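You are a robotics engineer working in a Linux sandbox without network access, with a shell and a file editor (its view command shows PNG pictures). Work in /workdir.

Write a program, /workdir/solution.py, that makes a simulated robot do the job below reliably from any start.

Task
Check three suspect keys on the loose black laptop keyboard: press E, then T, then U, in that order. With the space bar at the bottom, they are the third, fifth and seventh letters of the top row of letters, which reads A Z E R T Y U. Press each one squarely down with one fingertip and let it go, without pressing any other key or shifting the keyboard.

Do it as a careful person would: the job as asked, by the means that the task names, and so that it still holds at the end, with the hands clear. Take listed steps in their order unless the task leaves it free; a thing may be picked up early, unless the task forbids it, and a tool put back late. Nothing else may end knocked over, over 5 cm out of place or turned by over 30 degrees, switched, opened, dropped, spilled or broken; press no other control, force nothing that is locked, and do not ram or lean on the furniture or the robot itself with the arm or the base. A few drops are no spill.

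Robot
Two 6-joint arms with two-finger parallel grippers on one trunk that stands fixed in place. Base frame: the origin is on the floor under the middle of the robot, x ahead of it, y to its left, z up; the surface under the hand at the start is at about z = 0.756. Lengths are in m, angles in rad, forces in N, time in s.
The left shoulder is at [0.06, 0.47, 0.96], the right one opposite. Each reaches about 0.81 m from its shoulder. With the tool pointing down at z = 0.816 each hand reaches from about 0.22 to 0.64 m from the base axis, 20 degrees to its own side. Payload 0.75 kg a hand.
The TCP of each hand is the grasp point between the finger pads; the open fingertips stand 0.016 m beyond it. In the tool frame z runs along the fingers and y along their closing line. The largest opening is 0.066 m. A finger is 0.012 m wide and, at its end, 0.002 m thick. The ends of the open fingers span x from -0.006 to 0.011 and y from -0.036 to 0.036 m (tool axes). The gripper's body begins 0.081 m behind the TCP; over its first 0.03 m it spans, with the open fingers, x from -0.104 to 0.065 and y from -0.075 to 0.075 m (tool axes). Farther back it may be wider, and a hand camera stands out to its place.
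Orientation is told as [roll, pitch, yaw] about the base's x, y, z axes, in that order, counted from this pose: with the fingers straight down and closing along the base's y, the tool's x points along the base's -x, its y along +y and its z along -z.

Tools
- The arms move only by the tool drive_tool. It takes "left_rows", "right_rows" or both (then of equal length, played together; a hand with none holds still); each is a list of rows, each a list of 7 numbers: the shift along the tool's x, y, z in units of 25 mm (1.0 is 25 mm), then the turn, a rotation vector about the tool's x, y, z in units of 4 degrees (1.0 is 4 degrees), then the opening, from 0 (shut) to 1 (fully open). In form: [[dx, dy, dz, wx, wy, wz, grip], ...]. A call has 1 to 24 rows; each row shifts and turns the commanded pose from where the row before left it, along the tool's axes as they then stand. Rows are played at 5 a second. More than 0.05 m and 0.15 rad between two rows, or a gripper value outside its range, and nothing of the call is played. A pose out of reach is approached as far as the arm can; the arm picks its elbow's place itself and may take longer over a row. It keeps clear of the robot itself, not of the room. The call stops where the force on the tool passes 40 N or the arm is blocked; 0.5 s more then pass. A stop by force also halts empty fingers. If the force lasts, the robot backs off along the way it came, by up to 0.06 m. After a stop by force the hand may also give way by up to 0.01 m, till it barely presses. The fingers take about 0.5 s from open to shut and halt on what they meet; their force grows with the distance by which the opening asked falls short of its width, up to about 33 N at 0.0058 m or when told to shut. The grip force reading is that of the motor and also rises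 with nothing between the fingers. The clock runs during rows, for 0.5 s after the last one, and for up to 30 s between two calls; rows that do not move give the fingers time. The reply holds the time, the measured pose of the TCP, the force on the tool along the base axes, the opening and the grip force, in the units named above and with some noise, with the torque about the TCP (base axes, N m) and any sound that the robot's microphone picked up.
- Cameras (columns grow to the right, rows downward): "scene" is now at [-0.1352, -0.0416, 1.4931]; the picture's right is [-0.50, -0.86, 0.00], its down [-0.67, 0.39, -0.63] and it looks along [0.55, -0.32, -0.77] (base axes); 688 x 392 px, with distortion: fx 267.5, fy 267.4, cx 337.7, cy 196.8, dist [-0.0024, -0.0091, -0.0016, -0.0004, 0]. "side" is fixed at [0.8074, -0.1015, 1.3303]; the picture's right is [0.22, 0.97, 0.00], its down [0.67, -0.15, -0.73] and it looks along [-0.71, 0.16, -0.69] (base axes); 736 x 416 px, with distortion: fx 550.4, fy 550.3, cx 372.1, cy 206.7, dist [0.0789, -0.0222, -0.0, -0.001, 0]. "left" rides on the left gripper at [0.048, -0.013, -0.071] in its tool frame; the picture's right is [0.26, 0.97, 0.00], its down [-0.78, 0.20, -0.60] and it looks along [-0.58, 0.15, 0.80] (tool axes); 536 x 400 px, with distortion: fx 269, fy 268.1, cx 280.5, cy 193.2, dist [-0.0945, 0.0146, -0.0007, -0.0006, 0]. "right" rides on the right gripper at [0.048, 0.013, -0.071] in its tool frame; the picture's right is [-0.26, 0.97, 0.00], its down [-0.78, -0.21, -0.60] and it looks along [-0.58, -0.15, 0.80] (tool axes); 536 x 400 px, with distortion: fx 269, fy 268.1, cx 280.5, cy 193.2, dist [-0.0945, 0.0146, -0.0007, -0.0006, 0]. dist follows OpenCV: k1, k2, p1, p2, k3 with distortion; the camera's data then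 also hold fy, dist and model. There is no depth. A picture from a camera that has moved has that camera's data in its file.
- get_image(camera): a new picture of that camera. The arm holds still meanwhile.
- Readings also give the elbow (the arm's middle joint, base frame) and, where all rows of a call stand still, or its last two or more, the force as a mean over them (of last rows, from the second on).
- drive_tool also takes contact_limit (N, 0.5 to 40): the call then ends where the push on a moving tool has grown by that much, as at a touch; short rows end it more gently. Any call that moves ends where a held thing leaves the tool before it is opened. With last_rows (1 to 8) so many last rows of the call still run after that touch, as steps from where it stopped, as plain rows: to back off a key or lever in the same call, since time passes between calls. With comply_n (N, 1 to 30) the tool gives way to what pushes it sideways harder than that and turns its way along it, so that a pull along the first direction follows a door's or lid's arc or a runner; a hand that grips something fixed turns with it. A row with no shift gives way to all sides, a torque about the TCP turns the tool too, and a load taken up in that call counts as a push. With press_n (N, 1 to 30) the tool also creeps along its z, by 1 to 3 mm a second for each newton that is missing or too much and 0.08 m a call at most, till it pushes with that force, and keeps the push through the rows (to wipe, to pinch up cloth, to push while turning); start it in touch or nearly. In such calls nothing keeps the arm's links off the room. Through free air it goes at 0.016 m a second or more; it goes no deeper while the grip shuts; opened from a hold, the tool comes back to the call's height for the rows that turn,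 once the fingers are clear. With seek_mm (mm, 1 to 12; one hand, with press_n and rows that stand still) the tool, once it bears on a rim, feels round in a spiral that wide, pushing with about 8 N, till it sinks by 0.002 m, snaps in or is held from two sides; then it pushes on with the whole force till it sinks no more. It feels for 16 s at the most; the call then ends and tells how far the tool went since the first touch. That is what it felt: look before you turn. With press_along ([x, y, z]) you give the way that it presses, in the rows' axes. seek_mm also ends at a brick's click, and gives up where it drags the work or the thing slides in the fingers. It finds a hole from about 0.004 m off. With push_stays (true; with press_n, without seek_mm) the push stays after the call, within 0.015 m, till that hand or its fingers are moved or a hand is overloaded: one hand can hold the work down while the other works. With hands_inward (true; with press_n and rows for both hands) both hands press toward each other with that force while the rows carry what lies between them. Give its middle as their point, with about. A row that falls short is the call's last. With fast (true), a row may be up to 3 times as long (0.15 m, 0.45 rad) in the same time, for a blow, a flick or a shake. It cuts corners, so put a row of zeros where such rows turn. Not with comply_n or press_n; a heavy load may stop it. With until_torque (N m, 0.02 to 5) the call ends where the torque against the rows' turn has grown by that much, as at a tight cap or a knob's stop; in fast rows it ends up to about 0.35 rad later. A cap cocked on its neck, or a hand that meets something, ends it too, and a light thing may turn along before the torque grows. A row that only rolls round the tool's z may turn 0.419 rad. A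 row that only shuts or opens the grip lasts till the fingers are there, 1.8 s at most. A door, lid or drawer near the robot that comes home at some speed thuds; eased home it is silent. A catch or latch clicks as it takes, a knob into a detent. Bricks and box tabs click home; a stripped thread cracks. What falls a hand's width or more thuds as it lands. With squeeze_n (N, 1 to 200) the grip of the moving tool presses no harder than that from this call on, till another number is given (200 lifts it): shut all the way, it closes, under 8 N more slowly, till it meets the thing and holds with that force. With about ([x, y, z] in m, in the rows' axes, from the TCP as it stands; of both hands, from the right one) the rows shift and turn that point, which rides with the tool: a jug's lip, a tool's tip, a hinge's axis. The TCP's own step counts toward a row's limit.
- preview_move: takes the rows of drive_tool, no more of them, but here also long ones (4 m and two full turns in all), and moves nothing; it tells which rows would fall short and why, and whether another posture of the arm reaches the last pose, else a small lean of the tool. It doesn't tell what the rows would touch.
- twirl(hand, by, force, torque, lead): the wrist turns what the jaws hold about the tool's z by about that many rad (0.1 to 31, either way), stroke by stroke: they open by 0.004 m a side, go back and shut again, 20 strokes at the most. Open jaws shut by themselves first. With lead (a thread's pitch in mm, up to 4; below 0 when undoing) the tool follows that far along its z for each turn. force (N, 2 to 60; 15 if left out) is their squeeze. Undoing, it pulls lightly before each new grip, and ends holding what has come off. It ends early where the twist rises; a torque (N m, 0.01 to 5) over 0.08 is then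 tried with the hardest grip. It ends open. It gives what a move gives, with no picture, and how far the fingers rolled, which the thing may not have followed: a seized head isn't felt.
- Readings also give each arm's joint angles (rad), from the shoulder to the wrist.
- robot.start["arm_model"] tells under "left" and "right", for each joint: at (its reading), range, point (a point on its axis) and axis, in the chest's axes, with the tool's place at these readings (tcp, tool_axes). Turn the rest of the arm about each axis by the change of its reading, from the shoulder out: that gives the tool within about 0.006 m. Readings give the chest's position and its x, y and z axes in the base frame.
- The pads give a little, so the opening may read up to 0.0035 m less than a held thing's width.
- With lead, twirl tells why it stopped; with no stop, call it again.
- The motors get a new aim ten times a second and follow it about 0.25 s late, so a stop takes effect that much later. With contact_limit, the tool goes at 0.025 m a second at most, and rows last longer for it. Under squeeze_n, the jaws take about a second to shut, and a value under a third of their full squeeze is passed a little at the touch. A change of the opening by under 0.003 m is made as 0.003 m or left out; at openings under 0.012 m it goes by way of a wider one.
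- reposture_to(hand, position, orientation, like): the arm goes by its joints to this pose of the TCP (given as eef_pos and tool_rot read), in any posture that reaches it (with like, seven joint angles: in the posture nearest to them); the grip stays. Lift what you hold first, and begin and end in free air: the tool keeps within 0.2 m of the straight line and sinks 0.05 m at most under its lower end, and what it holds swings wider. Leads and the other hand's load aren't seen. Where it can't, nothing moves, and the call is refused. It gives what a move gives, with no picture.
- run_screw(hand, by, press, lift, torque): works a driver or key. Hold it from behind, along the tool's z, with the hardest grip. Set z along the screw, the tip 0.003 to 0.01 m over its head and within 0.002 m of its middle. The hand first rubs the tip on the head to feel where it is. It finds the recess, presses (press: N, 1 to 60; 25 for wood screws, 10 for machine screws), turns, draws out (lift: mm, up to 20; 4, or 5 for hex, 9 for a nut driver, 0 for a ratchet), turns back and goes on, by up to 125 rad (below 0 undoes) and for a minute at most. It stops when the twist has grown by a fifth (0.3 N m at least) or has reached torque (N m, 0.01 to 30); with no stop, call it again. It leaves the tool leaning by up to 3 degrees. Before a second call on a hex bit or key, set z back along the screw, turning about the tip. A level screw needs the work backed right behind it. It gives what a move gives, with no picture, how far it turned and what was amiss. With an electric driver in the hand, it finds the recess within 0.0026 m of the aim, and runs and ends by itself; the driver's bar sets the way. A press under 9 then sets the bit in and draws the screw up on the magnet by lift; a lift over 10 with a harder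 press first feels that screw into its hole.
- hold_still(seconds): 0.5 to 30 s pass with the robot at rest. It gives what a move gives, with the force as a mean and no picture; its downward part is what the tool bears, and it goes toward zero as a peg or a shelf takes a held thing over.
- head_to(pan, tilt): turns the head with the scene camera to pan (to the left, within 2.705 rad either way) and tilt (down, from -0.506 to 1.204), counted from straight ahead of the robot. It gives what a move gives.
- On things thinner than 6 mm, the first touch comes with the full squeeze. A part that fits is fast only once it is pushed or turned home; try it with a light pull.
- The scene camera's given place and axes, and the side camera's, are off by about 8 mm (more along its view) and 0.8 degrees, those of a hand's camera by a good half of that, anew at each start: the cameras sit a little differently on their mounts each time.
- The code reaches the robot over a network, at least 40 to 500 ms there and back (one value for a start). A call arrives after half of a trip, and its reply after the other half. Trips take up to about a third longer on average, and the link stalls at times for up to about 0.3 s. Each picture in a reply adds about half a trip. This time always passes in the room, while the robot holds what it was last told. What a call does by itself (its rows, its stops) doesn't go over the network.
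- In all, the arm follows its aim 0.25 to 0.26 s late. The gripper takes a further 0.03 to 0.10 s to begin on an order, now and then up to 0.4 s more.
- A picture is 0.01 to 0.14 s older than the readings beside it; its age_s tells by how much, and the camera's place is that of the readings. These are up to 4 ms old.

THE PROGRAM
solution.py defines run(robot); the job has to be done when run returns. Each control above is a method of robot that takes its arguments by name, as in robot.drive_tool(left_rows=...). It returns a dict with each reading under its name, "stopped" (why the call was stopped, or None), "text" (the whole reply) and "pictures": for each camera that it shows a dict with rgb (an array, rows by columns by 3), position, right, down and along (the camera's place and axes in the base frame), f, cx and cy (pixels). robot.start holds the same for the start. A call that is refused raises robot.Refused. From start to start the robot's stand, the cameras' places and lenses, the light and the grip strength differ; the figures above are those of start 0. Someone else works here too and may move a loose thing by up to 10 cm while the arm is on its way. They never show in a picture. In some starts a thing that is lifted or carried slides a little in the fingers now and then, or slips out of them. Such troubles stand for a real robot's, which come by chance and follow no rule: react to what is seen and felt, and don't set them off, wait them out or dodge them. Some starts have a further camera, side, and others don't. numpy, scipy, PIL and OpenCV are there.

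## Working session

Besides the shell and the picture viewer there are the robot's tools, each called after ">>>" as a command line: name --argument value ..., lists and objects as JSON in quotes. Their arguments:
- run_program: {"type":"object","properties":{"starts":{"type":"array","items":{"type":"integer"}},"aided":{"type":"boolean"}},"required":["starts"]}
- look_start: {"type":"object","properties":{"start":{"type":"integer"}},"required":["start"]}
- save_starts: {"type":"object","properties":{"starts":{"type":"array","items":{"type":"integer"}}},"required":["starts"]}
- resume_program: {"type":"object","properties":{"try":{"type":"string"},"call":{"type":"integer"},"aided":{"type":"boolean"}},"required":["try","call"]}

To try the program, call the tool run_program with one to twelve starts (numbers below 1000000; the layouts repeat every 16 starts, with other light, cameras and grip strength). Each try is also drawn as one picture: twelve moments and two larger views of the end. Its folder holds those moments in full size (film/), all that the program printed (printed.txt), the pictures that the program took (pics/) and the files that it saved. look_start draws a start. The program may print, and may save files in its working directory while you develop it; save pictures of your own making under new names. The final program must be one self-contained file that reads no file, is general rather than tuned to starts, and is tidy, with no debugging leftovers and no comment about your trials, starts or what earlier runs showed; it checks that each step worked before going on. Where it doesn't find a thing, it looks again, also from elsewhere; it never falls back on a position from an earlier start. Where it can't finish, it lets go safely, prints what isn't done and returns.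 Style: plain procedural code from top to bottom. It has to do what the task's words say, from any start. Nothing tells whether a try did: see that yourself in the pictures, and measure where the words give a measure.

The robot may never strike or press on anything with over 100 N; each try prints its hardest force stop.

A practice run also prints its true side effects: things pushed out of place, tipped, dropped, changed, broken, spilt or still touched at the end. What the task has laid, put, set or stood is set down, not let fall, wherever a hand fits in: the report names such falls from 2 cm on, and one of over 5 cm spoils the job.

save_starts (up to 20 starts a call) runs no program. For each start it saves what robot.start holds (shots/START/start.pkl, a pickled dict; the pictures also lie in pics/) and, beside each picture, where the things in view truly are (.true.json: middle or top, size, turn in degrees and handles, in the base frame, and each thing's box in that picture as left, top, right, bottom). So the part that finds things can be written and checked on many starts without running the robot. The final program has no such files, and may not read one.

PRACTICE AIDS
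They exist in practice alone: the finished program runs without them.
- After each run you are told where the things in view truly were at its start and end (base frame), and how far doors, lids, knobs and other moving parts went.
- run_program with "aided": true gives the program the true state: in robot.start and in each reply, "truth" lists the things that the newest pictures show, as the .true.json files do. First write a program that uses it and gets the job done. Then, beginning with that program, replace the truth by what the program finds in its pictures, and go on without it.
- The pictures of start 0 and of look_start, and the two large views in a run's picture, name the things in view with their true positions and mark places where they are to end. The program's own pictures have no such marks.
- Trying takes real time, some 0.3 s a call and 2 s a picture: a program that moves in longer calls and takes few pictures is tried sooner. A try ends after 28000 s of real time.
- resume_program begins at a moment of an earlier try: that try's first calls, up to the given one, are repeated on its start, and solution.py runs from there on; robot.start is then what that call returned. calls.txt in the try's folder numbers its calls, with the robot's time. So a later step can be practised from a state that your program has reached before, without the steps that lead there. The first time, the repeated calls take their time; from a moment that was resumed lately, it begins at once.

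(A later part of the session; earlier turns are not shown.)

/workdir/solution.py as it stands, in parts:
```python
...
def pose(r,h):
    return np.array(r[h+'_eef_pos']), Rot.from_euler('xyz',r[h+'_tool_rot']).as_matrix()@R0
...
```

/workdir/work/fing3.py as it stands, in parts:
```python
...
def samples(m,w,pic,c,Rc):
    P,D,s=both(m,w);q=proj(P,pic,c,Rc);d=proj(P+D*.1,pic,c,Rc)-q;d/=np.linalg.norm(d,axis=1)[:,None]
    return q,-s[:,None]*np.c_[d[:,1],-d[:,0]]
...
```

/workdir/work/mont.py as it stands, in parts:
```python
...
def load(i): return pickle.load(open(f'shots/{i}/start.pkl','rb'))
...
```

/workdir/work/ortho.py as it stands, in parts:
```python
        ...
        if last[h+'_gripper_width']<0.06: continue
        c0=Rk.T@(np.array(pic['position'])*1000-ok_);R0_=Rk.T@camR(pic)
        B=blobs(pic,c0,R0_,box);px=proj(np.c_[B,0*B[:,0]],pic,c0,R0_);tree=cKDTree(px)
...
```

View /workdir/work/c.png

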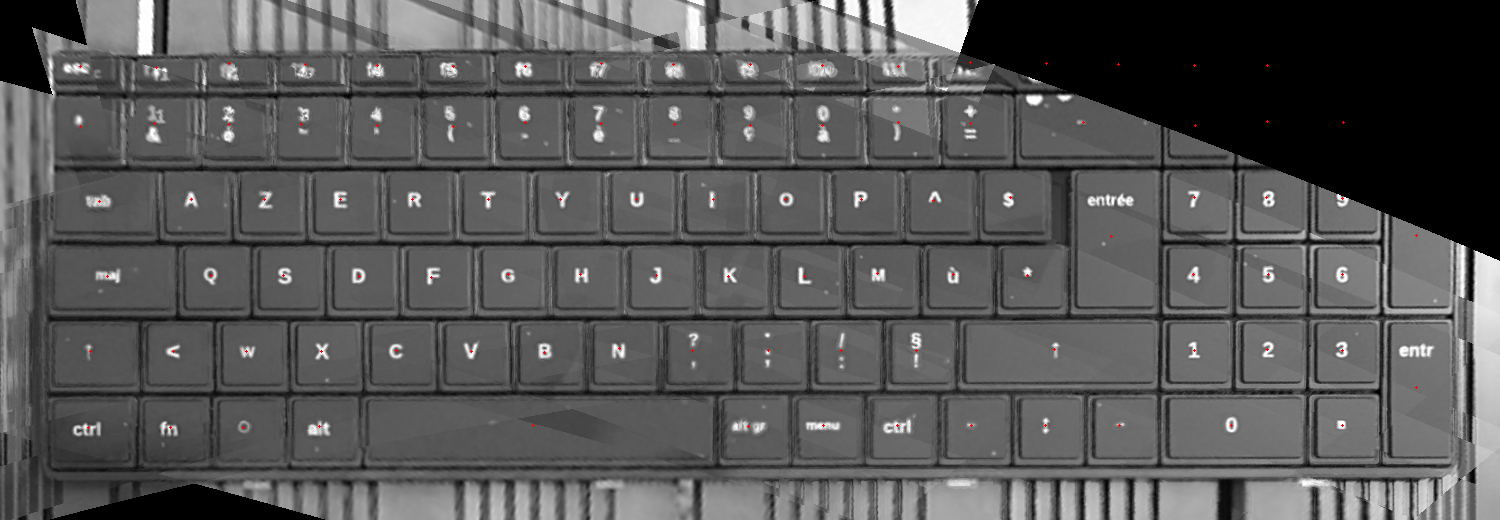

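```bash
cd /workdir; cat > work/vision.py <<'E'
import cv2
import numpy as np
from scipy.ndimage import map_coordinates
from scipy.spatial import cKDTree
from scipy.spatial.transform import Rotation

# The keyboard's frame: origin on top of the E key, x along its row, y away from the space bar.
PITCH = 18.56
ROW = 18.85
LETTER_ROWS = (("AZERTYUIOP", -2.0, 0), ("QSDFGHJKLM", -1.75, -1), ("WXCVBN", -1.25, -2))
KEYS = {letter: np.array([(first + i) * PITCH, row * ROW, 0.0])
        for letters, first, row in LETTER_ROWS for i, letter in enumerate(letters)}
# The other legends, as (place along the row in key pitches, row).
OTHER_LEGENDS = (
    [(x, 0) for x in (-3.25, 8, 9, 10.4)] + [(x, -1) for x in (-3.13, 8.25, 9.25)]
    + [(x, -2) for x in (-3.37, -2.25, 9.63, 14.5)]
    + [(x, -3) for x in (-3.4, -2.28, -1.28, -0.28, 5.5, 6.5, 7.5, 8.5, 9.5, 10.5, 12, 13.5)]
    + [(x, row) for x in (11.5, 12.5, 13.5) for row in (-2, -1, 0, 1)]
    + [(4.75 + i, -1.86) for i in range(4)] + [(-3.5, 1.05)]
    + [(-2.5 + i, 1 + half) for i in range(12) for half in (-0.14, 0.14)]
    + [(-3.5 + i, 1.73) for i in range(19)])
LEGEND_OFFSET = np.array([-1.2, 1.3])
LEGENDS = np.vstack([[key[:2] for key in KEYS.values()],
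                     np.array(OTHER_LEGENDS) * [PITCH, ROW]]) + LEGEND_OFFSET
LEGEND_TREE = cKDTree(LEGENDS)


def frame(axes, place):
    result = np.eye(4)
    result[:3, :3] = axes
    result[:3, 3] = place
    return result


def turn(vector):
    return Rotation.from_rotvec(vector).as_matrix()


def place_in(where, points):
    return np.asarray(points) @ where[:3, :3].T + where[:3, 3]


def camera_frame(picture):
    axes = np.column_stack([picture["right"], picture["down"], picture["along"]])
    return frame(Rotation.from_matrix(axes).as_matrix(), np.array(picture["position"]) * 1000)


def project(picture, eye, points):
    """Pixels of points seen by a camera at the frame eye, and whether they are in the picture."""
    local = (points - eye[:3, 3]) @ eye[:3, :3]
    depth = np.maximum(local[..., 2], 1e-3)
    x, y = (np.clip(local[..., i] / depth, -1.8, 1.8) for i in (0, 1))
    k1, k2, p1, p2, k3 = picture.get("dist", np.zeros(5))
    r2 = x * x + y * y
    gain = 1 + r2 * (k1 + r2 * (k2 + r2 * k3))
    column = (x * gain + 2 * p1 * x * y + p2 * (r2 + 2 * x * x)) * picture["f"] + picture["cx"]
    row = (y * gain + 2 * p2 * x * y + p1 * (r2 + 2 * y * y)) * picture.get("fy", picture["f"]) + picture["cy"]
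    height, width = picture["rgb"].shape[:2]
    inside = (r2 < 3.2) & (column > 0) & (column < width - 1) & (row > 0) & (row < height - 1)
    return np.stack([column, row], axis=-1), inside


def grey_of(picture):
    return picture["rgb"].astype(np.float32).mean(axis=2)


def top_view(picture, eye, xs, ys):
    """The plane z = 0 as seen from straight above, and where the picture covers it."""
    x, y = np.meshgrid(xs, ys)
    pixels, inside = project(picture, eye, np.stack([x, y, np.zeros_like(x)], axis=-1))
    view = cv2.remap(grey_of(picture), pixels.astype(np.float32), None, cv2.INTER_CUBIC,
                     borderMode=cv2.BORDER_REPLICATE)
    return view, inside


def find_spots(picture, eye):
    """Small light marks with an even, darker surround on the plane z = 0."""
    height = eye[2, 3]
    step = np.clip(0.35 * height / picture["f"], 0.5, 0.9)
    ahead = eye[:2, 2] / max(-eye[2, 2], 0.6)
    middle, radius = eye[:2, 3] + 0.8 * height * ahead, min(1.6 * height, 900)
    xs, ys = (np.arange(m - radius, m + radius, step) for m in middle)
    view, inside = top_view(picture, eye, xs, ys)
    smooth = cv2.GaussianBlur(view, (0, 0), 2.4)
    ground = cv2.medianBlur(np.clip(view, 0, 255).astype(np.uint8), 23).astype(np.float32)
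    ring = cv2.dilate(smooth, cv2.circle(np.zeros((21, 21), np.uint8), (10, 10), 10, 1))
    rise = smooth - ground
    inside = cv2.erode(inside.astype(np.uint8), np.ones((11, 11)), borderValue=0) > 0
    peaks = inside & (smooth == cv2.dilate(smooth, np.ones((7, 7))))
    rows, columns = np.nonzero(peaks & (rise > 0.08 * ground + 1.5) & (ring - ground < 0.6 * rise))
    dy, dx = np.mgrid[-5:6, -5:6].reshape(2, -1)
    level = (ground + 0.3 * rise)[rows, columns]
    mass = np.maximum(smooth[rows[:, None] + dy, columns[:, None] + dx] - level[:, None], 0)
    mass /= mass.sum(axis=1, keepdims=True)
    return np.column_stack([xs[columns] + step * mass @ dx, ys[rows] + step * mass @ dy, np.zeros(len(rows))])


def cast(eye, rays):
    """Where rays, given in the camera's axes, meet the plane z = 0."""
    ways = rays @ eye[:3, :3].T
    return eye[:3, 3] - ways * eye[2, 3] / np.minimum(ways[:, 2:], -1e-6)


def fit_legends(eye, rays, seed, radii):
    """Move the camera's frame till its rays meet the legends, within growing circles about seed."""
    eye, moved = eye.copy(), np.zeros(6)
    stiffness = np.array([0, 0, 1 / 25, 1 / 0.06, 1 / 0.06, 0]) ** 2 * 0.3 + 1e-6
    for radius, slack in radii:
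        spots = cast(eye, rays)
        spots = spots[np.linalg.norm(spots[:, :2] - seed, axis=1) < radius]
        gap, nearest = LEGEND_TREE.query(spots[:, :2])
        weight = np.repeat(np.exp(-0.5 * (gap / slack) ** 2), 2)
        arm = spots - eye[:3, 3]
        slide = np.eye(3)[:2] - (arm[:, :2] / arm[:, 2:])[:, :, None] * [0, 0, 1]
        jacobian = np.concatenate([slide, np.cross(arm[:, None], slide)], axis=2).reshape(-1, 6)
        miss = (LEGENDS[nearest] - spots[:, :2]).ravel()
        change = np.linalg.solve(jacobian.T * weight @ jacobian + np.diag(stiffness),
                                 jacobian.T @ (weight * miss) - stiffness * moved)
        moved += change
        eye = frame(turn(change[3:]) @ eye[:3, :3], eye[:3, 3] + change[:3])
    return eye


def legends_met(eye, rays, slack):
    """For each legend, how well a ray meets it, from 0 to 1."""
    gap = cKDTree(cast(eye, rays)[:, :2]).query(LEGENDS)[0]
    return np.exp(-0.5 * (gap / slack) ** 2)


def glyph(letter):
    """The letter's shape, on the grid that read_letters samples."""
    canvas = np.zeros((120, 120), np.uint8)
    cv2.putText(canvas, letter, (35, 85), cv2.FONT_HERSHEY_SIMPLEX, 2.0, 255, 8)
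    x, y, width, height = cv2.boundingRect(canvas)
    shape = cv2.resize(canvas[y:y + height, x:x + width].astype(np.float32),
                       (min(round(28 * width / height), 26), 22 if letter in "MW" else 28))
    middle = cv2.moments(shape)
    shift = np.array([[1, 0, 28 - middle["m10"] / middle["m00"]], [0, 1, 28 - middle["m01"] / middle["m00"]]])
    return cv2.GaussianBlur(cv2.warpAffine(shape, shift, (57, 57)), (0, 0), 3)[::-2, ::2]


def unit_rows(table):
    table = table - table.mean(axis=1, keepdims=True)
    return table / (np.linalg.norm(table, axis=1, keepdims=True) + 1e-6)


GLYPHS = unit_rows(np.array([glyph(letter).ravel() for letter in KEYS]))


def read_letters(picture, eye, rays):
    """How much more the marks on the letter keys look like their letters than like others."""
    spots = cast(eye, rays)[:, :2]
    gap, nearest = cKDTree(spots).query(LEGENDS[:len(KEYS)])
    grid = np.arange(-14, 15) / 4
    total = 0.0
    for index in np.flatnonzero(gap < 1.5):
        x, y = spots[nearest[index]]
        likeness = GLYPHS @ unit_rows(top_view(picture, eye, x + grid, y + grid)[0].reshape(1, -1))[0]
        total += likeness[index] - likeness.mean()
    return total


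def candidates(picture, guess):
    spots = find_spots(picture, guess)
    if len(spots) < 8:
        return [], None
    rays = (spots - guess[:3, 3]) @ guess[:3, :3]
    tree = cKDTree(spots)
    pairs = tree.query_pairs(1.25 * PITCH, output_type="ndarray")
    starts = []
    for i, j in np.vstack([pairs, pairs[:, ::-1]]):
        gap, before = tree.query(2 * spots[i] - spots[j])
        along = (spots[j] - spots[before]) / 2
        if gap > 2.5 or np.linalg.norm(along) < 0.8 * PITCH:
            continue
        scale = PITCH / np.linalg.norm(along)
        axes = turn([0, 0, -np.arctan2(along[1], along[0])])
        near = ((spots[tree.query_ball_point(spots[i], 55)] - spots[i]) @ axes.T * scale)[:, :2]
        gaps = LEGEND_TREE.query(LEGENDS[:len(KEYS), None] + near)[0]
        scores = np.exp(-0.5 * (gaps / 2) ** 2).sum(axis=1) - 0.3 * len(near)
        above = axes @ (guess[:3, 3] - spots[i]) * scale
        starts += [(scores[k], frame(axes @ guess[:3, :3], above + [*LEGENDS[k], 0]), LEGENDS[k])
                   for k in np.argsort(-scores)[:10]]
    starts.sort(key=lambda start: -start[0])
    slack = np.clip(0.6 * guess[2, 3] / picture["f"], 0.9, 1.6)
    found = []
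    for _, eye, seed in starts[:120]:
        eye = fit_legends(eye, rays, seed, ((55, 2.5), (55, 2)))
        if any(np.linalg.norm(cast(other, (np.array([[*seed, 0]]) - eye[:3, 3]) @ eye[:3, :3])[0, :2] - seed) < 4
               and other[:3, 0] @ eye[:3, 0] > 0.98 for _, other in found):
            continue
        eye = fit_legends(eye, rays, seed, ((90, 2), (150, 2), (400, 2), (400, slack), (400, slack)))
        found.append((legends_met(eye, rays, slack).sum(), eye))
    found.sort(key=lambda fit: -fit[0])
    return found, rays
E
cat > work/tv.py <<'E'
import sys,pickle,time,glob; sys.path.insert(0,'work')
from vision import *
np.set_printoptions(precision=1,suppress=True,linewidth=200)
_,PK=pickle.load(open('work/keys.pkl','rb'))
Z=[761,774,756,772,764,767,756,759,769,759,757,767,770,772,772,771]
def test(pic,i,tag):
    cam=camera_frame(pic);g=cam.copy();g[2,3]-=765
    t=time.time();f,rays=candidates(pic,g)
    out=[]
    for sc,eye in f[:4]:
        kb=cam@np.linalg.inv(eye);err=np.linalg.norm(place_in(kb,KEYS['T'])[:2]-(PK[i,:2]+37.1*np.array([np.cos(PK[i,2]),np.sin(PK[i,2])])))
        out.append('%4.1f/%5.2f/%3.0f'%(sc,read_letters(pic,eye,rays),err))
    print(i,tag,'n',0 if rays is None else len(rays),'%.1fs'%(time.time()-t),' | '.join(out[:3]),flush=True)
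if __name__=='__main__':
  for cam in sys.argv[1:]:
    for i in range(16):
        s=pickle.load(open(f'shots/{i}/start.pkl','rb'));test(s['pictures'][cam],i,cam)
E
python3 work/tv.py scene side left right
```

```text
0 scene n 823 1.1s 46.8/ 0.13/  7 | 36.4/ 0.08/ 24 | 35.6/-0.29/ 13
1 scene n 747 1.0s 62.3/ 0.18/ 11 | 48.6/-0.08/ 25 | 48.3/-0.07/ 17
2 scene n 785 0.9s 46.6/ 0.18/ 12 | 38.6/-0.14/ 29 | 35.9/-0.02/ 12
3 scene n 787 1.1s 51.1/ 0.20/ 19 | 40.5/-0.04/ 37 | 39.2/ 0.07/  5
4 scene n 562 0.9s 62.2/ 0.24/  2 | 47.3/-0.04/ 17 | 47.1/-0.08/ 20
5 scene n 856 1.0s 41.4/ 0.18/  4 | 34.6/ 0.12/ 15 | 33.2/ 0.25/ 22
6 scene n 620 1.2s 59.6/ 0.18/  6 | 48.4/-0.04/ 23 | 46.9/-0.07/ 15
7 scene n 419 1.0s 44.1/ 0.28/  9 | 35.1/ 0.06/ 26 | 34.4/ 0.10/ 14
8 scene n 404 0.6s 50.9/ 0.15/ 11 | 38.1/-0.14/ 28 | 37.4/ 0.09/ 12
9 scene n 422 1.4s 63.0/ 0.12/ 21 | 49.3/-0.04/ 15 | 48.5/-0.03/ 37
10 scene n 576 1.0s 50.3/ 0.24/ 16 | 39.4/-0.34/ 23 | 36.8/-0.07/ 25
11 scene n 789 1.0s 62.9/ 0.02/  4 | 50.6/-0.13/ 17 | 49.9/-0.11/ 21
12 scene n 453 0.9s 56.6/ 0.09/ 16 | 45.6/ 0.03/ 17 | 44.6/-0.05/ 30
13 scene n 435 1.3s 47.3/-0.01/ 22 | 37.7/-0.08/ 39 | 37.2/ 0.11/ 16
14 scene n 414 0.9s 57.8/ 0.12/  4 | 45.3/ 0.04/ 17 | 45.0/-0.11/ 21
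15 scene n 398 1.0s 46.2/ 0.01/ 15 | 37.5/-0.11/ 34 | 34.9/-0.14/  4
0 side n 416 2.4s 70.4/ 2.01/  8 | 56.0/-0.41/ 10 | 55.9/-0.20/ 27
1 side n 643 1.8s 70.4/ 2.02/  7 | 56.5/-0.81/ 26 | 55.7/-0.31/ 11
2 side n 549 2.2s 70.9/ 1.57/  4 | 58.0/-0.68/ 18 | 57.0/-0.11/ 19
3 side n 405 1.5s 74.6/ 1.47/  1 | 61.1/-0.37/ 19 | 59.8/-0.53/ 18
4 side n 485 2.0s 74.4/ 2.02/  2 | 60.7/-0.39/ 17 | 59.6/-0.30/ 21
5 side n 872 2.4s 73.6/ 0.64/  3 | 60.1/-0.13/ 16 | 57.9/ 0.02/ 21
6 side n 529 2.2s 73.6/ 0.61/  8 | 60.0/-0.07/ 27 | 59.0/-0.03/ 11
7 side n 475 1.7s 72.4/ 1.19/  1 | 58.6/-0.13/ 18 | 56.6/-0.10/ 19
8 side n 608 1.5s 74.6/ 0.81/  4 | 61.2/-0.19/ 18 | 59.3/ 0.04/ 20
9 side n 566 2.1s 61.7/ 0.52/  8 | 48.5/-0.00/ 14 | 47.7/-0.11/ 25
10 side n 309 1.5s 67.8/ 1.40/ 10 | 54.9/-0.17/ 10 | 53.4/-0.45/ 28
11 side n 479 1.5s 69.1/ 1.97/  7 | 56.5/-0.28/ 12 | 56.4/-0.26/ 26
12 side n 1122 2.7s 73.0/ 1.40/  5 | 59.8/-0.32/ 20 | 59.6/-0.34/ 18
13 side n 826 2.4s 63.5/ 2.60/  3 | 52.5/-0.71/ 19 | 50.1/-0.66/ 19
14 side n 834 2.1s 63.9/ 2.30/  5 | 51.7/-0.43/ 16 | 49.8/-0.12/ 22
15 side n 764 1.6s 67.3/ 1.19/ 10 | 54.5/-0.32/ 24 | 52.7/-0.15/ 18
0 left n 79 0.6s 39.0/ 2.37/  9 | 33.2/-0.38/ 10 | 30.5/-0.48/ 29
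1 left n 144 0.8s 36.2/ 1.35/ 15 | 30.6/ 0.05/ 27 | 28.7/-0.10/ 44
2 left n 125 0.6s 30.3/ 0.32/  6 | 24.5/ 0.01/ 13 | 23.6/ 0.03/ 32
3 left n 71 0.7s 15.5/ 0.51/  4 | 14.1/-0.23/ 34 | 14.1/ 0.03/ 15
4 left n 179 0.8s 47.2/ 0.94/ 18 | 38.8/-0.00/ 10 | 38.4/-0.18/ 35
5 left n 598 0.6s 31.5/-0.08/  6 | 23.9/-0.00/ 14 | 23.4/-0.28/ 25
6 left n 142 0.9s 49.5/ 2.74/  6 | 42.0/-0.23/ 22 | 40.2/-0.22/ 16
7 left n 88 0.4s 13.3/ 0.44/ 19 | 11.9/-0.33/ 64 | 11.9/-0.09/118
8 left n 222 0.8s 49.7/ 0.24/ 14 | 41.2/-0.18/  6 | 36.6/-0.05/ 32
9 left n 104 0.9s 27.9/ 0.46/ 10 | 24.6/-0.21/ 43 | 24.6/-0.17/ 61
10 left n 123 0.5s 27.5/ 1.41/  5 | 23.9/-0.20/ 16 | 22.9/ 0.12/ 34
11 left n 59 0.4s 20.6/ 0.75/ 11 | 16.3/ 0.10/ 26 | 15.2/ 0.01/ 45
12 left n 284 0.7s 34.2/ 0.21/ 28 | 23.1/ 0.15/ 45 | 22.6/-0.00/ 15
13 left n 281 0.7s 31.2/ 1.57/ 21 | 28.0/-0.28/ 12 | 26.4/-0.28/ 38
14 left n 238 0.8s 45.2/ 0.49/ 22 | 36.5/-0.07/ 16 | 32.9/-0.20/ 37
15 left n 148 1.1s 46.5/ 0.57/ 19 | 35.7/ 0.27/ 23 | 33.5/-0.01/ 30
0 right n 157 0.6s 46.0/ 0.08/ 21 | 36.5/-0.20/ 34 | 34.3/-0.11/ 21
1 right n 337 0.7s 40.4/ 0.01/ 15 | 34.5/-0.28/ 18 | 29.6/-0.26/ 32
2 right n 155 0.9s 38.0/ 0.25/ 21 | 28.8/ 0.02/ 21 | 26.2/ 0.19/ 34
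3 right n 197 0.5s 23.6/-0.11/ 18 | 19.9/-0.11/ 17 | 15.6/-0.22/ 30
4 right n 124 0.8s 63.3/ 0.47/ 22 | 50.6/ 0.13/ 30 | 50.1/-0.06/ 26
5 right n 183 0.5s  7.4/-0.01/674 |  7.0/ 0.05/632 |  6.8/ 0.07/727
6 right n 125 0.7s 45.3/ 1.79/  9 | 40.5/-0.61/ 14 | 36.7/-0.26/ 32
7 right n 149 0.4s 40.8/ 0.84/  7 | 34.8/-0.56/ 14 | 32.3/-0.49/ 25
8 right n 137 0.8s 54.4/ 0.62/ 15 | 42.7/-0.00/ 22 | 41.2/-0.16/ 25
9 right n 95 0.6s 63.2/ 2.46/  2 | 57.8/-0.44/ 20 | 52.1/-0.15/ 39
10 right n 122 0.5s 41.6/ 1.03/  9 | 34.0/ 0.08/ 27 | 30.5/ 0.07/ 12
11 right n 166 0.8s 62.6/ 1.37/ 13 | 54.7/-0.35/ 15 | 52.8/-0.24/ 28
12 right n 94 0.7s 43.1/ 1.22/ 11 | 33.7/-0.18/ 24 | 32.5/ 0.31/ 18
13 right n 91 0.5s 41.4/ 1.30/ 13 | 35.4/-0.08/ 12 | 31.1/ 0.24/ 30
14 right n 44 0.4s 25.2/ 0.16/ 13 | 20.4/ 0.14/ 18 |  9.1/ 0.09/246
15 right n 175 0.8s 62.7/ 1.61/ 16 | 54.9/-0.38/ 17 | 51.3/-0.47/ 30
```

```bash
cd /workdir
cat > work/motion.py <<'E'


# The fingers, in the tool's frame.
TIP_DEPTH = 16.0
TIP_NEAR, TIP_FAR, TIP_THICKNESS = 8.7, -1.2, 2.0
OUTER_EDGE = np.array([0.2, 0.435, -1.0])
FAR_EDGE = np.array([-0.354, 0.098, -1.0])
HANDS = ("left", "right")
UP = np.array([0.0, 0.0, 1.0])
TOOL_DOWN = np.diag([-1.0, 1.0, -1.0])
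GRIP = 0.6
OPENING = 66 * GRIP
WRIST_TO_TCP = 200.0
WRIST_REACH = 580.0


def finger_outline(width):
    """Points on the two fingers' outlines, and for each a point just beside the finger."""
    lengths = np.linspace(1.5, 27, 16)[:, None]
    across = np.linspace(TIP_NEAR - 1, TIP_FAR + 1, 6)[:, None]
    points = np.vstack([[TIP_NEAR, TIP_THICKNESS, TIP_DEPTH] + lengths * OUTER_EDGE,
                        [0, 0, TIP_DEPTH] + across * [1, 0, 0],
                        [TIP_FAR, 0, TIP_DEPTH] + lengths * FAR_EDGE]) + [0, width / 2, 0]
    ways = np.vstack([np.tile(-OUTER_EDGE, (16, 1)), np.tile([-1, 0, 0], (6, 1)), np.tile(FAR_EDGE, (16, 1))])
    mirror = [1, -1, 1]
    return np.vstack([points, points * mirror]), np.vstack([ways, -ways * mirror])


def outline_contrast(picture, width, mount, shifts, blur):
    """For each shift of the camera, how much darker each outline point is inside than outside."""
    points, ways = finger_outline(width)
    tangent = project(picture, mount, points + 0.1 * ways)[0] - project(picture, mount, points)[0]
    normal = tangent[:, ::-1] * [-1, 1] / np.linalg.norm(tangent, axis=1, keepdims=True) * 1.4 * blur
    pixels = project(picture, mount, points - shifts[:, None])[0]
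    image = np.sqrt(cv2.GaussianBlur(grey_of(picture), (0, 0), blur) + 10)
    outside, inside = (map_coordinates(image, np.moveaxis((pixels + side * normal)[..., ::-1], -1, 0),
                                       order=1, mode="nearest") for side in (1, -1))
    return np.tanh((outside - inside) / 1.5)


def find_mount(shots, nominal):
    best = np.zeros(3)
    for span, step, blur in ((10, 1.0, 1.5), (1.5, 0.25, 0.7)):
        ticks = np.arange(-span, span + step / 2, step)
        shifts = best + np.stack(np.meshgrid(ticks, ticks, ticks), axis=-1).reshape(-1, 3)
        contrast = np.mean([outline_contrast(picture, width, nominal, shifts, blur) for picture, width in shots], axis=0)
        index = contrast.mean(axis=1).argmax()
        best = shifts[index]
    clarity = min(part.mean() for finger in np.split(contrast[index], 2) for part in (finger[:16], finger[16:]))
    return frame(nominal[:3, :3], nominal[:3, 3] + best), clarity


def tool_frame(reply, hand):
    axes = Rotation.from_euler("xyz", reply[hand + "_tool_rot"]).as_matrix() @ TOOL_DOWN
    return frame(axes, np.array(reply[hand + "_eef_pos"]) * 1000)


def make_arm(start, hand):
    tool = tool_frame(start, hand)
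    nominal = np.linalg.inv(tool) @ camera_frame(start["pictures"][hand])
    chest = np.array(start["chest position"])
    return {"hand": hand, "aim": tool, "reply": start, "nominal": nominal, "mount": nominal, "grip": 1.0,
            "shoulder": (chest + start["arm_model"][hand]["point"][1]) * 1000,
            "shots": [(start["pictures"][hand], start[hand + "_gripper_width"] * 1000)]}


def drive(robot, arm, goals, step=25.0):
    rows, at = [], arm["aim"]
    for goal in goals:
        shift = goal[:3, 3] - at[:3, 3]
        twist = Rotation.from_matrix(at[:3, :3].T @ goal[:3, :3]).as_rotvec()
        count = int(max(1, np.ceil(np.linalg.norm(shift) / step), np.ceil(np.linalg.norm(twist) / 0.1)))
        for i in range(count):
            axes = at[:3, :3] @ turn(twist * i / count)
            rows.append([*(shift @ axes / count / 25), *(np.degrees(twist) / count / 4), arm["grip"]])
        at = goal
    rows = np.array(rows).tolist()
    for i in range(0, len(rows), 24):
        arm["reply"] = robot.drive_tool(**{arm["hand"] + "_rows": rows[i:i + 24]})
        if arm["reply"]["stopped"]:
            arm["aim"] = tool_frame(arm["reply"], arm["hand"])
            raise RuntimeError(arm["reply"]["stopped"])
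    arm["aim"] = at


def shifted(pose, shift):
    return frame(pose[:3, :3], pose[:3, 3] + shift)


def level(board):
    yaw = np.arctan2(board[1, 0], board[0, 0])
    return turn([0, 0, yaw])


def plan_press(arm, board, letter):
    key = place_in(board, KEYS[letter])
    outward = (key - arm["shoulder"]) * [1, 1, 0]
    outward /= np.linalg.norm(outward)
    sideways = np.cross(outward, UP)
    side = 1 if sideways @ board[:3, 1] < 0 else -1
    tip = np.array([(TIP_NEAR + TIP_FAR) / 2, side * (OPENING + TIP_THICKNESS) / 2, TIP_DEPTH])
    for lean in np.radians(np.arange(12, 46)):
        along = np.sin(lean) * outward - np.cos(lean) * UP
        axes = np.column_stack([side * sideways, np.cross(along, side * sideways), along])
        wrist = key - axes @ (tip + [0, 0, WRIST_TO_TCP])
        if np.linalg.norm(wrist - arm["shoulder"]) < WRIST_REACH:
            break
    return {"lean": np.degrees(lean), "pose": frame(axes, key - axes @ tip), "tip": tip, "outward": outward, "sideways": sideways}


def look(robot, arm, board):
    hand = arm["hand"]
    picture = robot.get_image(camera=hand)["pictures"][hand]
    arm["shots"].append((picture, arm["reply"][hand + "_gripper_width"] * 1000))
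    read = camera_frame(picture) @ np.linalg.inv(arm["nominal"])
    guess = np.linalg.inv(board) @ read @ arm["mount"]
    found, rays = candidates(picture, guess)
    eye = found[0][1]
    print("   look", [(round(s, 1), round(read_letters(picture, e, rays), 2)) for s, e in found[:3]])
    return eye, read


def run(robot):
    np.set_printoptions(precision=1, suppress=True, linewidth=200)
    start = robot.start
    arms = {hand: make_arm(start, hand) for hand in HANDS}
    picture = start["pictures"]["scene"]
    found, _ = candidates(picture, shifted(camera_frame(picture), -765 * UP))
    board = camera_frame(picture) @ np.linalg.inv(found[0][1])
    board = frame(level(board), [*board[:2, 3], 765])
    arm = min(arms.values(), key=lambda a: np.linalg.norm(place_in(board, KEYS["T"]) - a["shoulder"]))
    for other in arms.values():
        if other is not arm:
            drive(robot, other, [frame(TOOL_DOWN, [300, 0.7 * other["shoulder"][1], 1030])])
    plan = plan_press(arm, board, "E")
    for height in (170, 110, 60):
        drive(robot, arm, [shifted(plan["pose"], height * UP)])
        eye, read = look(robot, arm, board)
        arm["mount"], clarity = find_mount(arm["shots"], arm["nominal"])
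        board = read @ arm["mount"] @ np.linalg.inv(eye)
        print(height, "mount", (arm["mount"] - arm["nominal"])[:3, 3] .round(2).tolist(), round(clarity, 2), "board", board[:3, 3], np.degrees(Rotation.from_matrix(board[:3, :3]).as_rotvec()))
        plan = plan_press(arm, frame(level(board), board[:3, 3]), "E")
        arm["grip"] = GRIP

    def measure(tag):
        nonlocal board
        eye, read = look(robot, arm, board)
        board = read @ arm["mount"] @ np.linalg.inv(eye)
        tool = eye @ np.linalg.inv(arm["mount"])
        tip = plan["tip"].copy()
        tip[1] = np.sign(tip[1]) * (arm["shots"][-1][1] + TIP_THICKNESS) / 2
        miss = place_in(tool, tip) - KEYS[letter]
        world = level(board) @ miss
        r = arm["reply"]
        print(tag, "miss", miss, "rad/tan", np.array([world @ plan["outward"], world @ plan["sideways"]]), "read-aim", (read - arm["aim"])[:3, 3], "board", board[:3, 3],
              "F", r[arm["hand"] + "_wrist_force"], "lean %.1f" % np.degrees(np.arccos(-tool[2, 2])), [l for l in r["text"].split("\n") if "sound" in l or "hear" in l])
        return world, miss
    for letter in "ETU":
        flat = frame(level(board), board[:3, 3])
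        plan = plan_press(arm, flat, letter)
        print(letter, arm["hand"], "lean", plan["lean"])
        axes = board[:3, :3] @ flat[:3, :3].T @ plan["pose"][:3, :3]
        goal = frame(axes, place_in(flat, KEYS[letter]) - axes @ plan["tip"] + 22 * UP)
        for height in (7, 6, 6, 6):
            drive(robot, arm, [shifted(goal, 25 * UP + 8 * plan["outward"] + 8 * plan["sideways"]), shifted(goal, 12 * UP), goal], 6)
            world, miss = measure("hover")
            if np.linalg.norm(miss[:2]) < 1.0 and miss[2] < 9:
                break
            goal = shifted(goal, height * UP - world)
        down = miss[2] - 2
        for i in range(5):
            drive(robot, arm, [shifted(arm["aim"], -down * UP)], 3)
            world, miss = measure("down")
            down = 2.5
        drive(robot, arm, [shifted(arm["aim"], 35 * UP)])
        measure("up")
    drive(robot, arm, [shifted(arm["aim"], 120 * UP)])
E
cat > work/devtail.py <<'E'


_run = run
def run(robot):
    import pickle
    log = [("start", {}, robot.start)]
    class Spy:
        start = robot.start
        Refused = robot.Refused
        def __getattr__(self, name):
            def call(**k):
                r = getattr(robot, name)(**k); log.append((name, k, r)); return r
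            return call
    try:
        _run(Spy())
    finally:
        pickle.dump(log, open("log.pkl", "wb"))
E
cat work/vision.py work/motion.py work/devtail.py > solution.py
cat > work/tm.py <<'E'
import sys,pickle,time; sys.path.insert(0,'.')
from solution import *
np.set_printoptions(precision=2,suppress=True,linewidth=200)
_,M,X=pickle.load(open('work/fing3.pkl','rb'));j=0
for i in (1,3,4,9,10,12):
    L=pickle.load(open(f'runs/004_start{i}/log.pkl','rb'));D={h:[] for h in HANDS}
    for t,r in L:
        if t.endswith('pic'):
            h=list(r['pictures'])[0]; D[h].append((r['pictures'][h],last[h+'_gripper_width']*1000))
        else: last=r
    for h in HANDS:
        a=make_arm(L[0][1],h);true=frame(M[h][1]@turn(np.radians(X[j,3:])),M[h][0]+X[j,:3]);j+=1
        tip=np.array([3.75,20.8*(1 if h=='left' else -1),16]);out=[]
        for S in (a['shots'],a['shots']+[D[h][6]],a['shots']+[D[h][3],D[h][7]],D[h][1::3]):
            t=time.time();m,c=find_mount(S,a['nominal']);out.append('%s %.2f'%(place_in(true@np.linalg.inv(m),tip)-tip,c))
        print(i,h,' | '.join(out),'%.1fs'%(time.time()-t))
E
python3 work/tm.py
```

```text
1 left [-0.04  0.28 -0.02] 0.62 | [-0.04  0.28 -0.02] 0.67 | [-0.04  0.28 -0.02] 0.66 | [-0.04  0.29  0.23] 0.76 0.2s
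1 right [-0.05 -0.17 -0.2 ] 0.81 | [-0.05 -0.17 -0.2 ] 0.89 | [-0.05  0.08 -0.2 ] 0.68 | [-0.05  0.08 -0.45] 0.85 0.3s
3 left [-0.48  0.33 -0.31] 0.81 | [-0.48  0.08 -0.81] 0.32 | [-0.48  0.08 -0.31] 0.40 | [-0.48  0.08 -0.31] 0.44 0.3s
3 right [-0.05 -0.17 -0.27] 0.74 | [-0.05 -0.17 -0.27] 0.83 | [-0.05 -0.17 -0.27] 0.83 | [-0.3  -0.17  0.48] 0.82 0.3s
4 left [ 1.56  0.61 -4.38] 0.34 | [-0.18  0.09  0.12] 0.49 | [ 0.07  0.09 -0.38] 0.59 | [-0.18  0.09  0.12] 0.68 0.3s
4 right [ 0.16  0.18 -0.38] 0.53 | [ 0.16  0.18 -0.38] 0.64 | [ 0.16  0.18 -0.38] 0.69 | [ 0.16  0.18 -0.38] 0.82 0.3s
9 left [  3.6    1.81 -12.92] 0.05 | [ 0.09  0.02 -0.18] 0.30 | [ 0.09 -0.23 -0.18] 0.25 | [  5.84   1.05 -12.92] -0.01 0.2s
9 right [ 2.73  2.31 -5.32] 0.05 | [-0.53 -0.47  0.41] 0.28 | [-0.03 -0.21 -0.83] 0.37 | [-0.03 -0.21 -0.83] 0.52 0.2s
10 left [-0.28  0.    0.57] 0.68 | [-0.28  0.    0.57] 0.73 | [-0.28  0.    0.57] 0.73 | [-0.28  0.    0.57] 0.74 0.2s
10 right [0.04 0.04 0.39] 0.69 | [0.04 0.29 0.14] 0.78 | [-0.21  0.04  0.39] 0.43 | [ 0.04  0.04 -0.11] 0.77 0.2s
12 left [-0.23  0.24  0.07] 0.72 | [-0.23  0.24  0.07] 0.85 | [-0.23  0.24  0.07] 0.56 | [-0.23  0.24  0.07] 0.52 0.3s
12 right [-0.04 -0.02  0.16] 0.64 | [-0.04 -0.02  0.16] 0.80 | [-0.04 -0.02  0.16] 0.71 | [-0.04 -0.02  0.16] 0.66 0.3s
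```

>>> run_program --starts '[0]'

```text
start 0: the program ran to its end; ended at 81 s after 68 calls; force stops 0; side effects: none; picture: runs/005_start0/film.png
truly, at the start (base frame, m): e key middle [0.468, 0.044, 0.761], slid to -0.0 (shut 0.0, open 0.002); t key middle [0.468, 0.007, 0.761], slid to -0.0 (shut 0.0, open 0.002); u key middle [0.468, -0.03, 0.761], slid to -0.0 (shut 0.0, open 0.002); bottom row first key middle [0.411, 0.107, 0.761], slid to -0.0 (shut 0.0, open 0.002); lower row first key middle [0.43, 0.106, 0.761], slid to -0.0 (shut 0.0, open 0.002); bottom row second key middle [0.411, 0.086, 0.761], slid to -0.0 (shut 0.0, open 0.002); lower row second key middle [0.43, 0.086, 0.761], slid to -0.0 (shut 0.0, open 0.002); home row first key middle [0.449, 0.102, 0.761], slid to -0.0 (shut 0.0, open 0.002); bottom row third key middle [0.411, 0.068, 0.761], slid to -0.0 (shut 0.0, open 0.002); upper row first key middle [0.467, 0.104, 0.761], slid to -0.0 (shut 0.0, open 0.002); w key middle [0.43, 0.067, 0.761], slid to -0.0 (shut 0.0, open 0.002); q key middle [0.449, 0.076, 0.761], slid to -0.0 (shut 0.0, open 0.002); bottom row fourth key middle [0.411, 0.049, 0.761], slid to -0.0 (shut 0.0, open 0.002); a key middle [0.468, 0.081, 0.761], slid to -0.0 (shut 0.0, open 0.002); number row first key middle [0.486, 0.109, 0.761], slid to -0.0 (shut 0.0, open 0.002); x key middle [0.43, 0.049, 0.761], slid to -0.0 (shut 0.0, open 0.002)
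truly, at the end (base frame, m): e key middle [0.459, 0.053, 0.761], slid to -0.0 (shut 0.0, open 0.002); t key middle [0.46, 0.016, 0.761], slid to -0.0 (shut 0.0, open 0.002); u key middle [0.461, -0.021, 0.761], slid to -0.0 (shut 0.0, open 0.002); number row ninth key middle [0.48, -0.03, 0.761], slid to -0.0 (shut 0.0, open 0.002); i key middle [0.461, -0.04, 0.761], slid to -0.0 (shut 0.0, open 0.002); number row eighth key middle [0.479, -0.012, 0.761], slid to -0.0 (shut 0.0, open 0.002); number row tenth key middle [0.48, -0.049, 0.761], slid to -0.0 (shut 0.0, open 0.002); function row ninth key middle [0.494, -0.03, 0.761], slid to -0.0 (shut 0.0, open 0.002); function row eighth key middle [0.494, -0.011, 0.761], slid to -0.0 (shut 0.0, open 0.002); function row tenth key middle [0.495, -0.049, 0.761], slid to -0.0 (shut 0.0, open 0.002); y key middle [0.46, -0.003, 0.761], slid to -0.0 (shut 0.0, open 0.002); o key middle [0.461, -0.058, 0.761], slid to -0.0 (shut 0.0, open 0.002); j key middle [0.442, -0.026, 0.761], slid to -0.0 (shut 0.0, open 0.002); k key middle [0.442, -0.045, 0.761], slid to -0.0 (shut 0.0, open 0.002); h key middle [0.442, -0.008, 0.761], slid to -0.0 (shut 0.0, open 0.002); number row seventh key middle [0.479, 0.007, 0.761], slid to -0.0 (shut 0.0, open 0.002)
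truly, parts that move: e key slides from 0 (shut) to 2 (open) mm: -0 at the start, -0 to 1.6 on the way, -0 at the end; t key slides from 0 (shut) to 2 (open) mm: -0 at the start, -0 to 1.6 on the way, -0 at the end; u key slides from 0 (shut) to 2 (open) mm: -0 at the start, -0 to -0 on the way, -0 at the end; bottom row first key slides from 0 (shut) to 2 (open) mm: -0 at the start, -0 to -0 on the way, -0 at the end; lower row first key slides from 0 (shut) to 2 (open) mm: -0 at the start, -0 to -0 on the way, -0 at the end; bottom row second key slides from 0 (shut) to 2 (open) mm: -0 at the start, -0 to -0 on the way, -0 at the end; lower row second key slides from 0 (shut) to 2 (open) mm: -0 at the start, -0 to -0 on the way, -0 at the end; home row first key slides from 0 (shut) to 2 (open) mm: -0 at the start, -0 to -0 on the way, -0 at the end
t32(2.9)), (np.float64(21.6), np.float32(-0.28)), (np.float64(20.7), np.float32(-0.74))]
hover miss [-2.9 -3.8  4.1] rad/tan [-4.6  1.2] read-aim [ -2.5   2.3 -17.6] board [459.9  51.6 762.5] F [18.5, -21.8, -5.7] lean 19.3 []
   look [(np.float64(24.2), np.float32(3.0)), (np.float64(21.8), np.float32(-0.8)), (np.float64(20.6), np.float32(-0.72))]
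hover miss [ 3.8  1.9 21.6] rad/tan [4.1 0.9] read-aim [-0.9 -0.9 -2.4] board [459.9  51.7 762.7] F [2.4, -3.6, 1.2] lean 20.6 []
   look [(np.float64(19.1), np.float32(2.45)), (np.float64(17.2), np.float32(-0.29)), (np.float64(16.5), np.float32(-0.03))]
hover miss [-0.2  1.   6.5] rad/tan [ 0.5 -0.9] read-aim [ 0.4 -0.6 -2.2] board [460.1  51.9 762.5] F [9.3, -12.0, 0.9] lean 20.7 []
   look [(np.float64(22.6), np.float32(2.92)), (np.float64(20.8), np.float32(-0.42)), (np.float64(20.0), np.float32(0.11))]
hover miss [ 0.4 -0.8  5.6] rad/tan [-0.2  0.8] read-aim [-0.7 -0.9 -2.4] board [459.8  52.  762.7] F [-1.6, 0.4, 1.0] lean 20.6 []
   look [(np.float64(20.1), np.float32(2.91)), (np.float64(18.2), np.float32(-0.3)), (np.float64(17.5), np.float32(0.08))]
down miss [1.7 0.4 5.6] rad/tan [1.6 0.8] read-aim [ 0.3 -2.   1.4] board [459.8  52.1 762.7] F [6.6, -8.9, 2.3] lean 21.1 []
   look [(np.float64(19.0), np.float32(2.91)), (np.float64(17.2), np.float32(-0.3)), (np.float64(16.5), np.float32(0.1))]
down miss [1.8 0.5 5.7] rad/tan [1.7 0.8] read-aim [ 0.5 -2.   4. ] board [459.9  52.2 762.7] F [-2.8, 2.2, 4.7] lean 21.1 []
   look [(np.float64(18.4), np.float32(2.87)), (np.float64(16.9), np.float32(-0.2)), (np.float64(16.2), np.float32(0.04))]
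down miss [2.3 0.9 5.4] rad/tan [2.4 0.8] read-aim [ 1.  -2.6  6.2] board [460.1  52.  762.4] F [-7.5, 8.6, 3.7] lean 21.2 []
   look [(np.float64(19.0), np.float32(2.79)), (np.float64(17.3), np.float32(-0.18)), (np.float64(16.5), np.float32(-0.03))]
down miss [3.3 1.6 5.2] rad/tan [3.6 0.7] read-aim [ 1.5 -3.4  8.7] board [459.7  52.  762.8] F [-0.3, -1.0, 4.1] lean 21.8 []
   look [(np.float64(18.5), np.float32(2.94)), (np.float64(17.5), np.float32(-0.16)), (np.float64(16.5), np.float32(-0.57))]
down miss [3.3 1.8 2.8] rad/tan [3.7 0.7] read-aim [ 1.7 -3.5  8.5] board [459.9  52.  762.4] F [1.7, -2.7, 5.2] lean 21.5 []
   look [(np.float64(19.2), np.float32(2.45)), (np.float64(17.4), np.float32(-0.34)), (np.float64(16.6), np.float32(0.13))]
up miss [-5.1 -4.9  4.7] rad/tan [-7.   0.7] read-aim [ -4.3   3.9 -25.5] board [459.8  52.  762.5] F [0.5, -0.3, -8.4] lean 18.7 []
```

```bash
cd /workdir; d=$(ls -d runs/* | tail -1); grep -v '   look' $d/printed.txt | cut -c1-220;  grep '   look' $d/printed.txt | awk 'NR%3==1'
```

```text
170 mount [3.5, 2.25, 0.75] 0.31 board [467.8  40.5 763. ] [ -1.6  -0.8 -91. ]
110 mount [3.5, 2.25, 0.5] 0.4 board [467.4  41.1 763.1] [ -1.8  -0.7 -90.8]
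60 mount [3.5, 2.25, 0.5] 0.29 board [467.2  42.  762.8] [ -1.4  -0.5 -90.7]
E left lean 12.000000000000002
hover miss [ 3.4  1.  28.8] rad/tan [3.1 1.6] read-aim [ 1.1 -2.5  7.3] board [467.3  42.5 763.1] F [0.7, -1.3, 3.5] lean 12.5 []
hover miss [1.3 0.1 8. ] rad/tan [1.  0.8] read-aim [ 1.  -3.6  8.5] board [467.2  43.  763.2] F [0.3, -2.1, 6.3] lean 12.4 []
hover miss [-1.9 -0.1  2.9] rad/tan [-1.4 -1.3] read-aim [ 0.9 -1.9  5.2] board [467.   42.8 763.2] F [5.1, -6.5, 3.9] lean 12.2 []
hover miss [ 0.6 -0.3  7. ] rad/tan [0.2 0.6] read-aim [ 0.6 -2.4  6.2] board [467.   42.8 763.2] F [-1.6, 0.7, 4.8] lean 12.2 []
down miss [1.1 0.2 3.8] rad/tan [0.9 0.6] read-aim [ 1.3 -2.9  8.1] board [467.2  42.8 763.2] F [0.9, -0.5, 4.5] lean 12.3 []
down miss [1.2 0.4 1.9] rad/tan [1.2 0.6] read-aim [ 1.2 -2.9  8.8] board [467.   43.  763.2] F [2.4, -1.9, 4.6] lean 12.4 []
down miss [ 1.3  0.5 -0.8] rad/tan [1.2 0.6] read-aim [ 1.3 -3.3  8.4] board [467.   42.8 763.1] F [0.0, 0.4, 5.1] lean 12.4 ['heard: click']
down miss [ 1.4  0.5 -1.4] rad/tan [1.4 0.6] read-aim [ 1.6 -3.5 10.4] board [467.3  42.6 763.1] F [-1.2, 0.1, 5.9] lean 12.5 []
down miss [ 1.4  0.6 -1.5] rad/tan [1.4 0.6] read-aim [ 1.6 -3.4 12.7] board [467.3  42.7 763. ] F [-6.8, 6.9, 8.0] lean 12.5 []
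up miss [-2.7 -3.2 -0.6] rad/tan [-4.1  0.5] read-aim [ -4.6   3.3 -22. ] board [464.1  46.  763.3] F [-0.6, 0.9, -7.9] lean 9.8 []
T left lean 14.999999999999998
hover miss [ 0.3 -2.8 14.1] rad/tan [-1.6  2.3] read-aim [-1.8 -0.6 -8. ] board [464.9  45.8 762.9] F [13.2, -15.3, -0.5] lean 14.2 []
hover miss [ 2.8  3.8 19.3] rad/tan [ 4.6 -1. ] read-aim [ 1.7 -3.1  4.5] board [464.9  45.8 762.8] F [4.7, -5.4, 3.0] lean 15.2 []
hover miss [-2.5 -1.8 -1.1] rad/tan [-3.1 -0.3] read-aim [-0.2 -1.1 -2.7] board [464.5  45.8 763. ] F [10.8, -12.9, 0.5] lean 14.5 ['heard: click']
hover miss [ 1.3  1.1 10.6] rad/tan [1.7 0. ] read-aim [ 1.2 -1.9  2. ] board [464.9  46.  762.9] F [4.1, -5.6, 2.8] lean 15.0 []
down miss [2.4 2.1 7.5] rad/tan [ 3.2 -0. ] read-aim [ 1.7 -3.1  7.6] board [464.6  45.8 762.9] F [2.9, -4.8, 4.2] lean 15.6 []
down miss [2.6 2.2 5.8] rad/tan [3.4 0.1] read-aim [ 1.9 -3.   8.2] board [464.8  46.1 762.5] F [-1.3, 0.3, 5.4] lean 15.5 []
down miss [2.7 2.4 3.1] rad/tan [3.6 0. ] read-aim [ 1.7 -3.2  8.1] board [464.4  46.1 762.8] F [0.2, -0.6, 5.6] lean 15.4 []
down miss [2.3 2.  0.3] rad/tan [ 3.1 -0. ] read-aim [ 1.6 -2.9  7.5] board [464.5  46.  762.5] F [-4.5, 3.0, 4.9] lean 15.2 []
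down miss [ 2.2  1.9 -1.3] rad/tan [2.9 0. ] read-aim [ 1.7 -2.9  8.8] board [464.8  45.9 762.8] F [-6.0, 5.3, 5.4] lean 15.3 ['heard: click']
up miss [0.4 0.5 1.2] rad/tan [ 0.7 -0.1] read-aim [ -4.2   3.8 -24.7] board [459.3  51.6 762.7] F [-0.2, 0.3, -8.6] lean 12.5 []
U left lean 21.0
hover miss [-2.9 -3.8  4.1] rad/tan [-4.6  1.2] read-aim [ -2.5   2.3 -17.6] board [459.9  51.6 762.5] F [18.5, -21.8, -5.7] lean 19.3 []
hover miss [ 3.8  1.9 21.6] rad/tan [4.1 0.9] read-aim [-0.9 -0.9 -2.4] board [459.9  51.7 762.7] F [2.4, -3.6, 1.2] lean 20.6 []
hover miss [-0.2  1.   6.5] rad/tan [ 0.5 -0.9] read-aim [ 0.4 -0.6 -2.2] board [460.1  51.9 762.5] F [9.3, -12.0, 0.9] lean 20.7 []
hover miss [ 0.4 -0.8  5.6] rad/tan [-0.2  0.8] read-aim [-0.7 -0.9 -2.4] board [459.8  52.  762.7] F [-1.6, 0.4, 1.0] lean 20.6 []
down miss [1.7 0.4 5.6] rad/tan [1.6 0.8] read-aim [ 0.3 -2.   1.4] board [459.8  52.1 762.7] F [6.6, -8.9, 2.3] lean 21.1 []
down miss [1.8 0.5 5.7] rad/tan [1.7 0.8] read-aim [ 0.5 -2.   4. ] board [459.9  52.2 762.7] F [-2.8, 2.2, 4.7] lean 21.1 []
down miss [2.3 0.9 5.4] rad/tan [2.4 0.8] read-aim [ 1.  -2.6  6.2] board [460.1  52.  762.4] F [-7.5, 8.6, 3.7] lean 21.2 []
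down miss [3.3 1.6 5.2] rad/tan [3.6 0.7] read-aim [ 1.5 -3.4  8.7] board [459.7  52.  762.8] F [-0.3, -1.0, 4.1] lean 21.8 []
down miss [3.3 1.8 2.8] rad/tan [3.7 0.7] read-aim [ 1.7 -3.5  8.5] board [459.9  52.  762.4] F [1.7, -2.7, 5.2] lean 21.5 []
up miss [-5.1 -4.9  4.7] rad/tan [-7.   0.7] read-aim [ -4.3   3.9 -25.5] board [459.8  52.  762.5] F [0.5, -0.3, -8.4] lean 18.7 []
   look [(np.float64(32.6), np.float32(1.87)), (np.float64(28.1), np.float32(0.23)), (np.float64(27.2), np.float32(-0.46))]
   look [(np.float64(29.3), np.float32(2.56)), (np.float64(26.8), np.float32(0.29)), (np.float64(25.8), np.float32(-0.35))]
   look [(np.float64(26.9), np.float32(1.98)), (np.float64(25.6), np.float32(0.09)), (np.float64(24.7), np.float32(-0.25))]
   look [(np.float64(26.3), np.float32(2.25)), (np.float64(24.7), np.float32(0.02)), (np.float64(23.7), np.float32(-0.33))]
   look [(np.float64(26.0), np.float32(2.27)), (np.float64(24.3), np.float32(0.14)), (np.float64(23.8), np.float32(-0.1))]
   look [(np.float64(24.9), np.float32(2.91)), (np.float64(23.4), np.float32(-0.3)), (np.float64(22.6), np.float32(0.01))]
   look [(np.float64(23.9), np.float32(2.85)), (np.float64(22.9), np.float32(-0.24)), (np.float64(21.2), np.float32(-0.01))]
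   look [(np.float64(22.3), np.float32(2.37)), (np.float64(21.1), np.float32(-0.76)), (np.float64(20.8), np.float32(-0.17))]
   look [(np.float64(24.2), np.float32(3.0)), (np.float64(21.8), np.float32(-0.8)), (np.float64(20.6), np.float32(-0.72))]
   look [(np.float64(20.1), np.float32(2.91)), (np.float64(18.2), np.float32(-0.3)), (np.float64(17.5), np.float32(0.08))]
   look [(np.float64(19.0), np.float32(2.79)), (np.float64(17.3), np.float32(-0.18)), (np.float64(16.5), np.float32(-0.03))]
```

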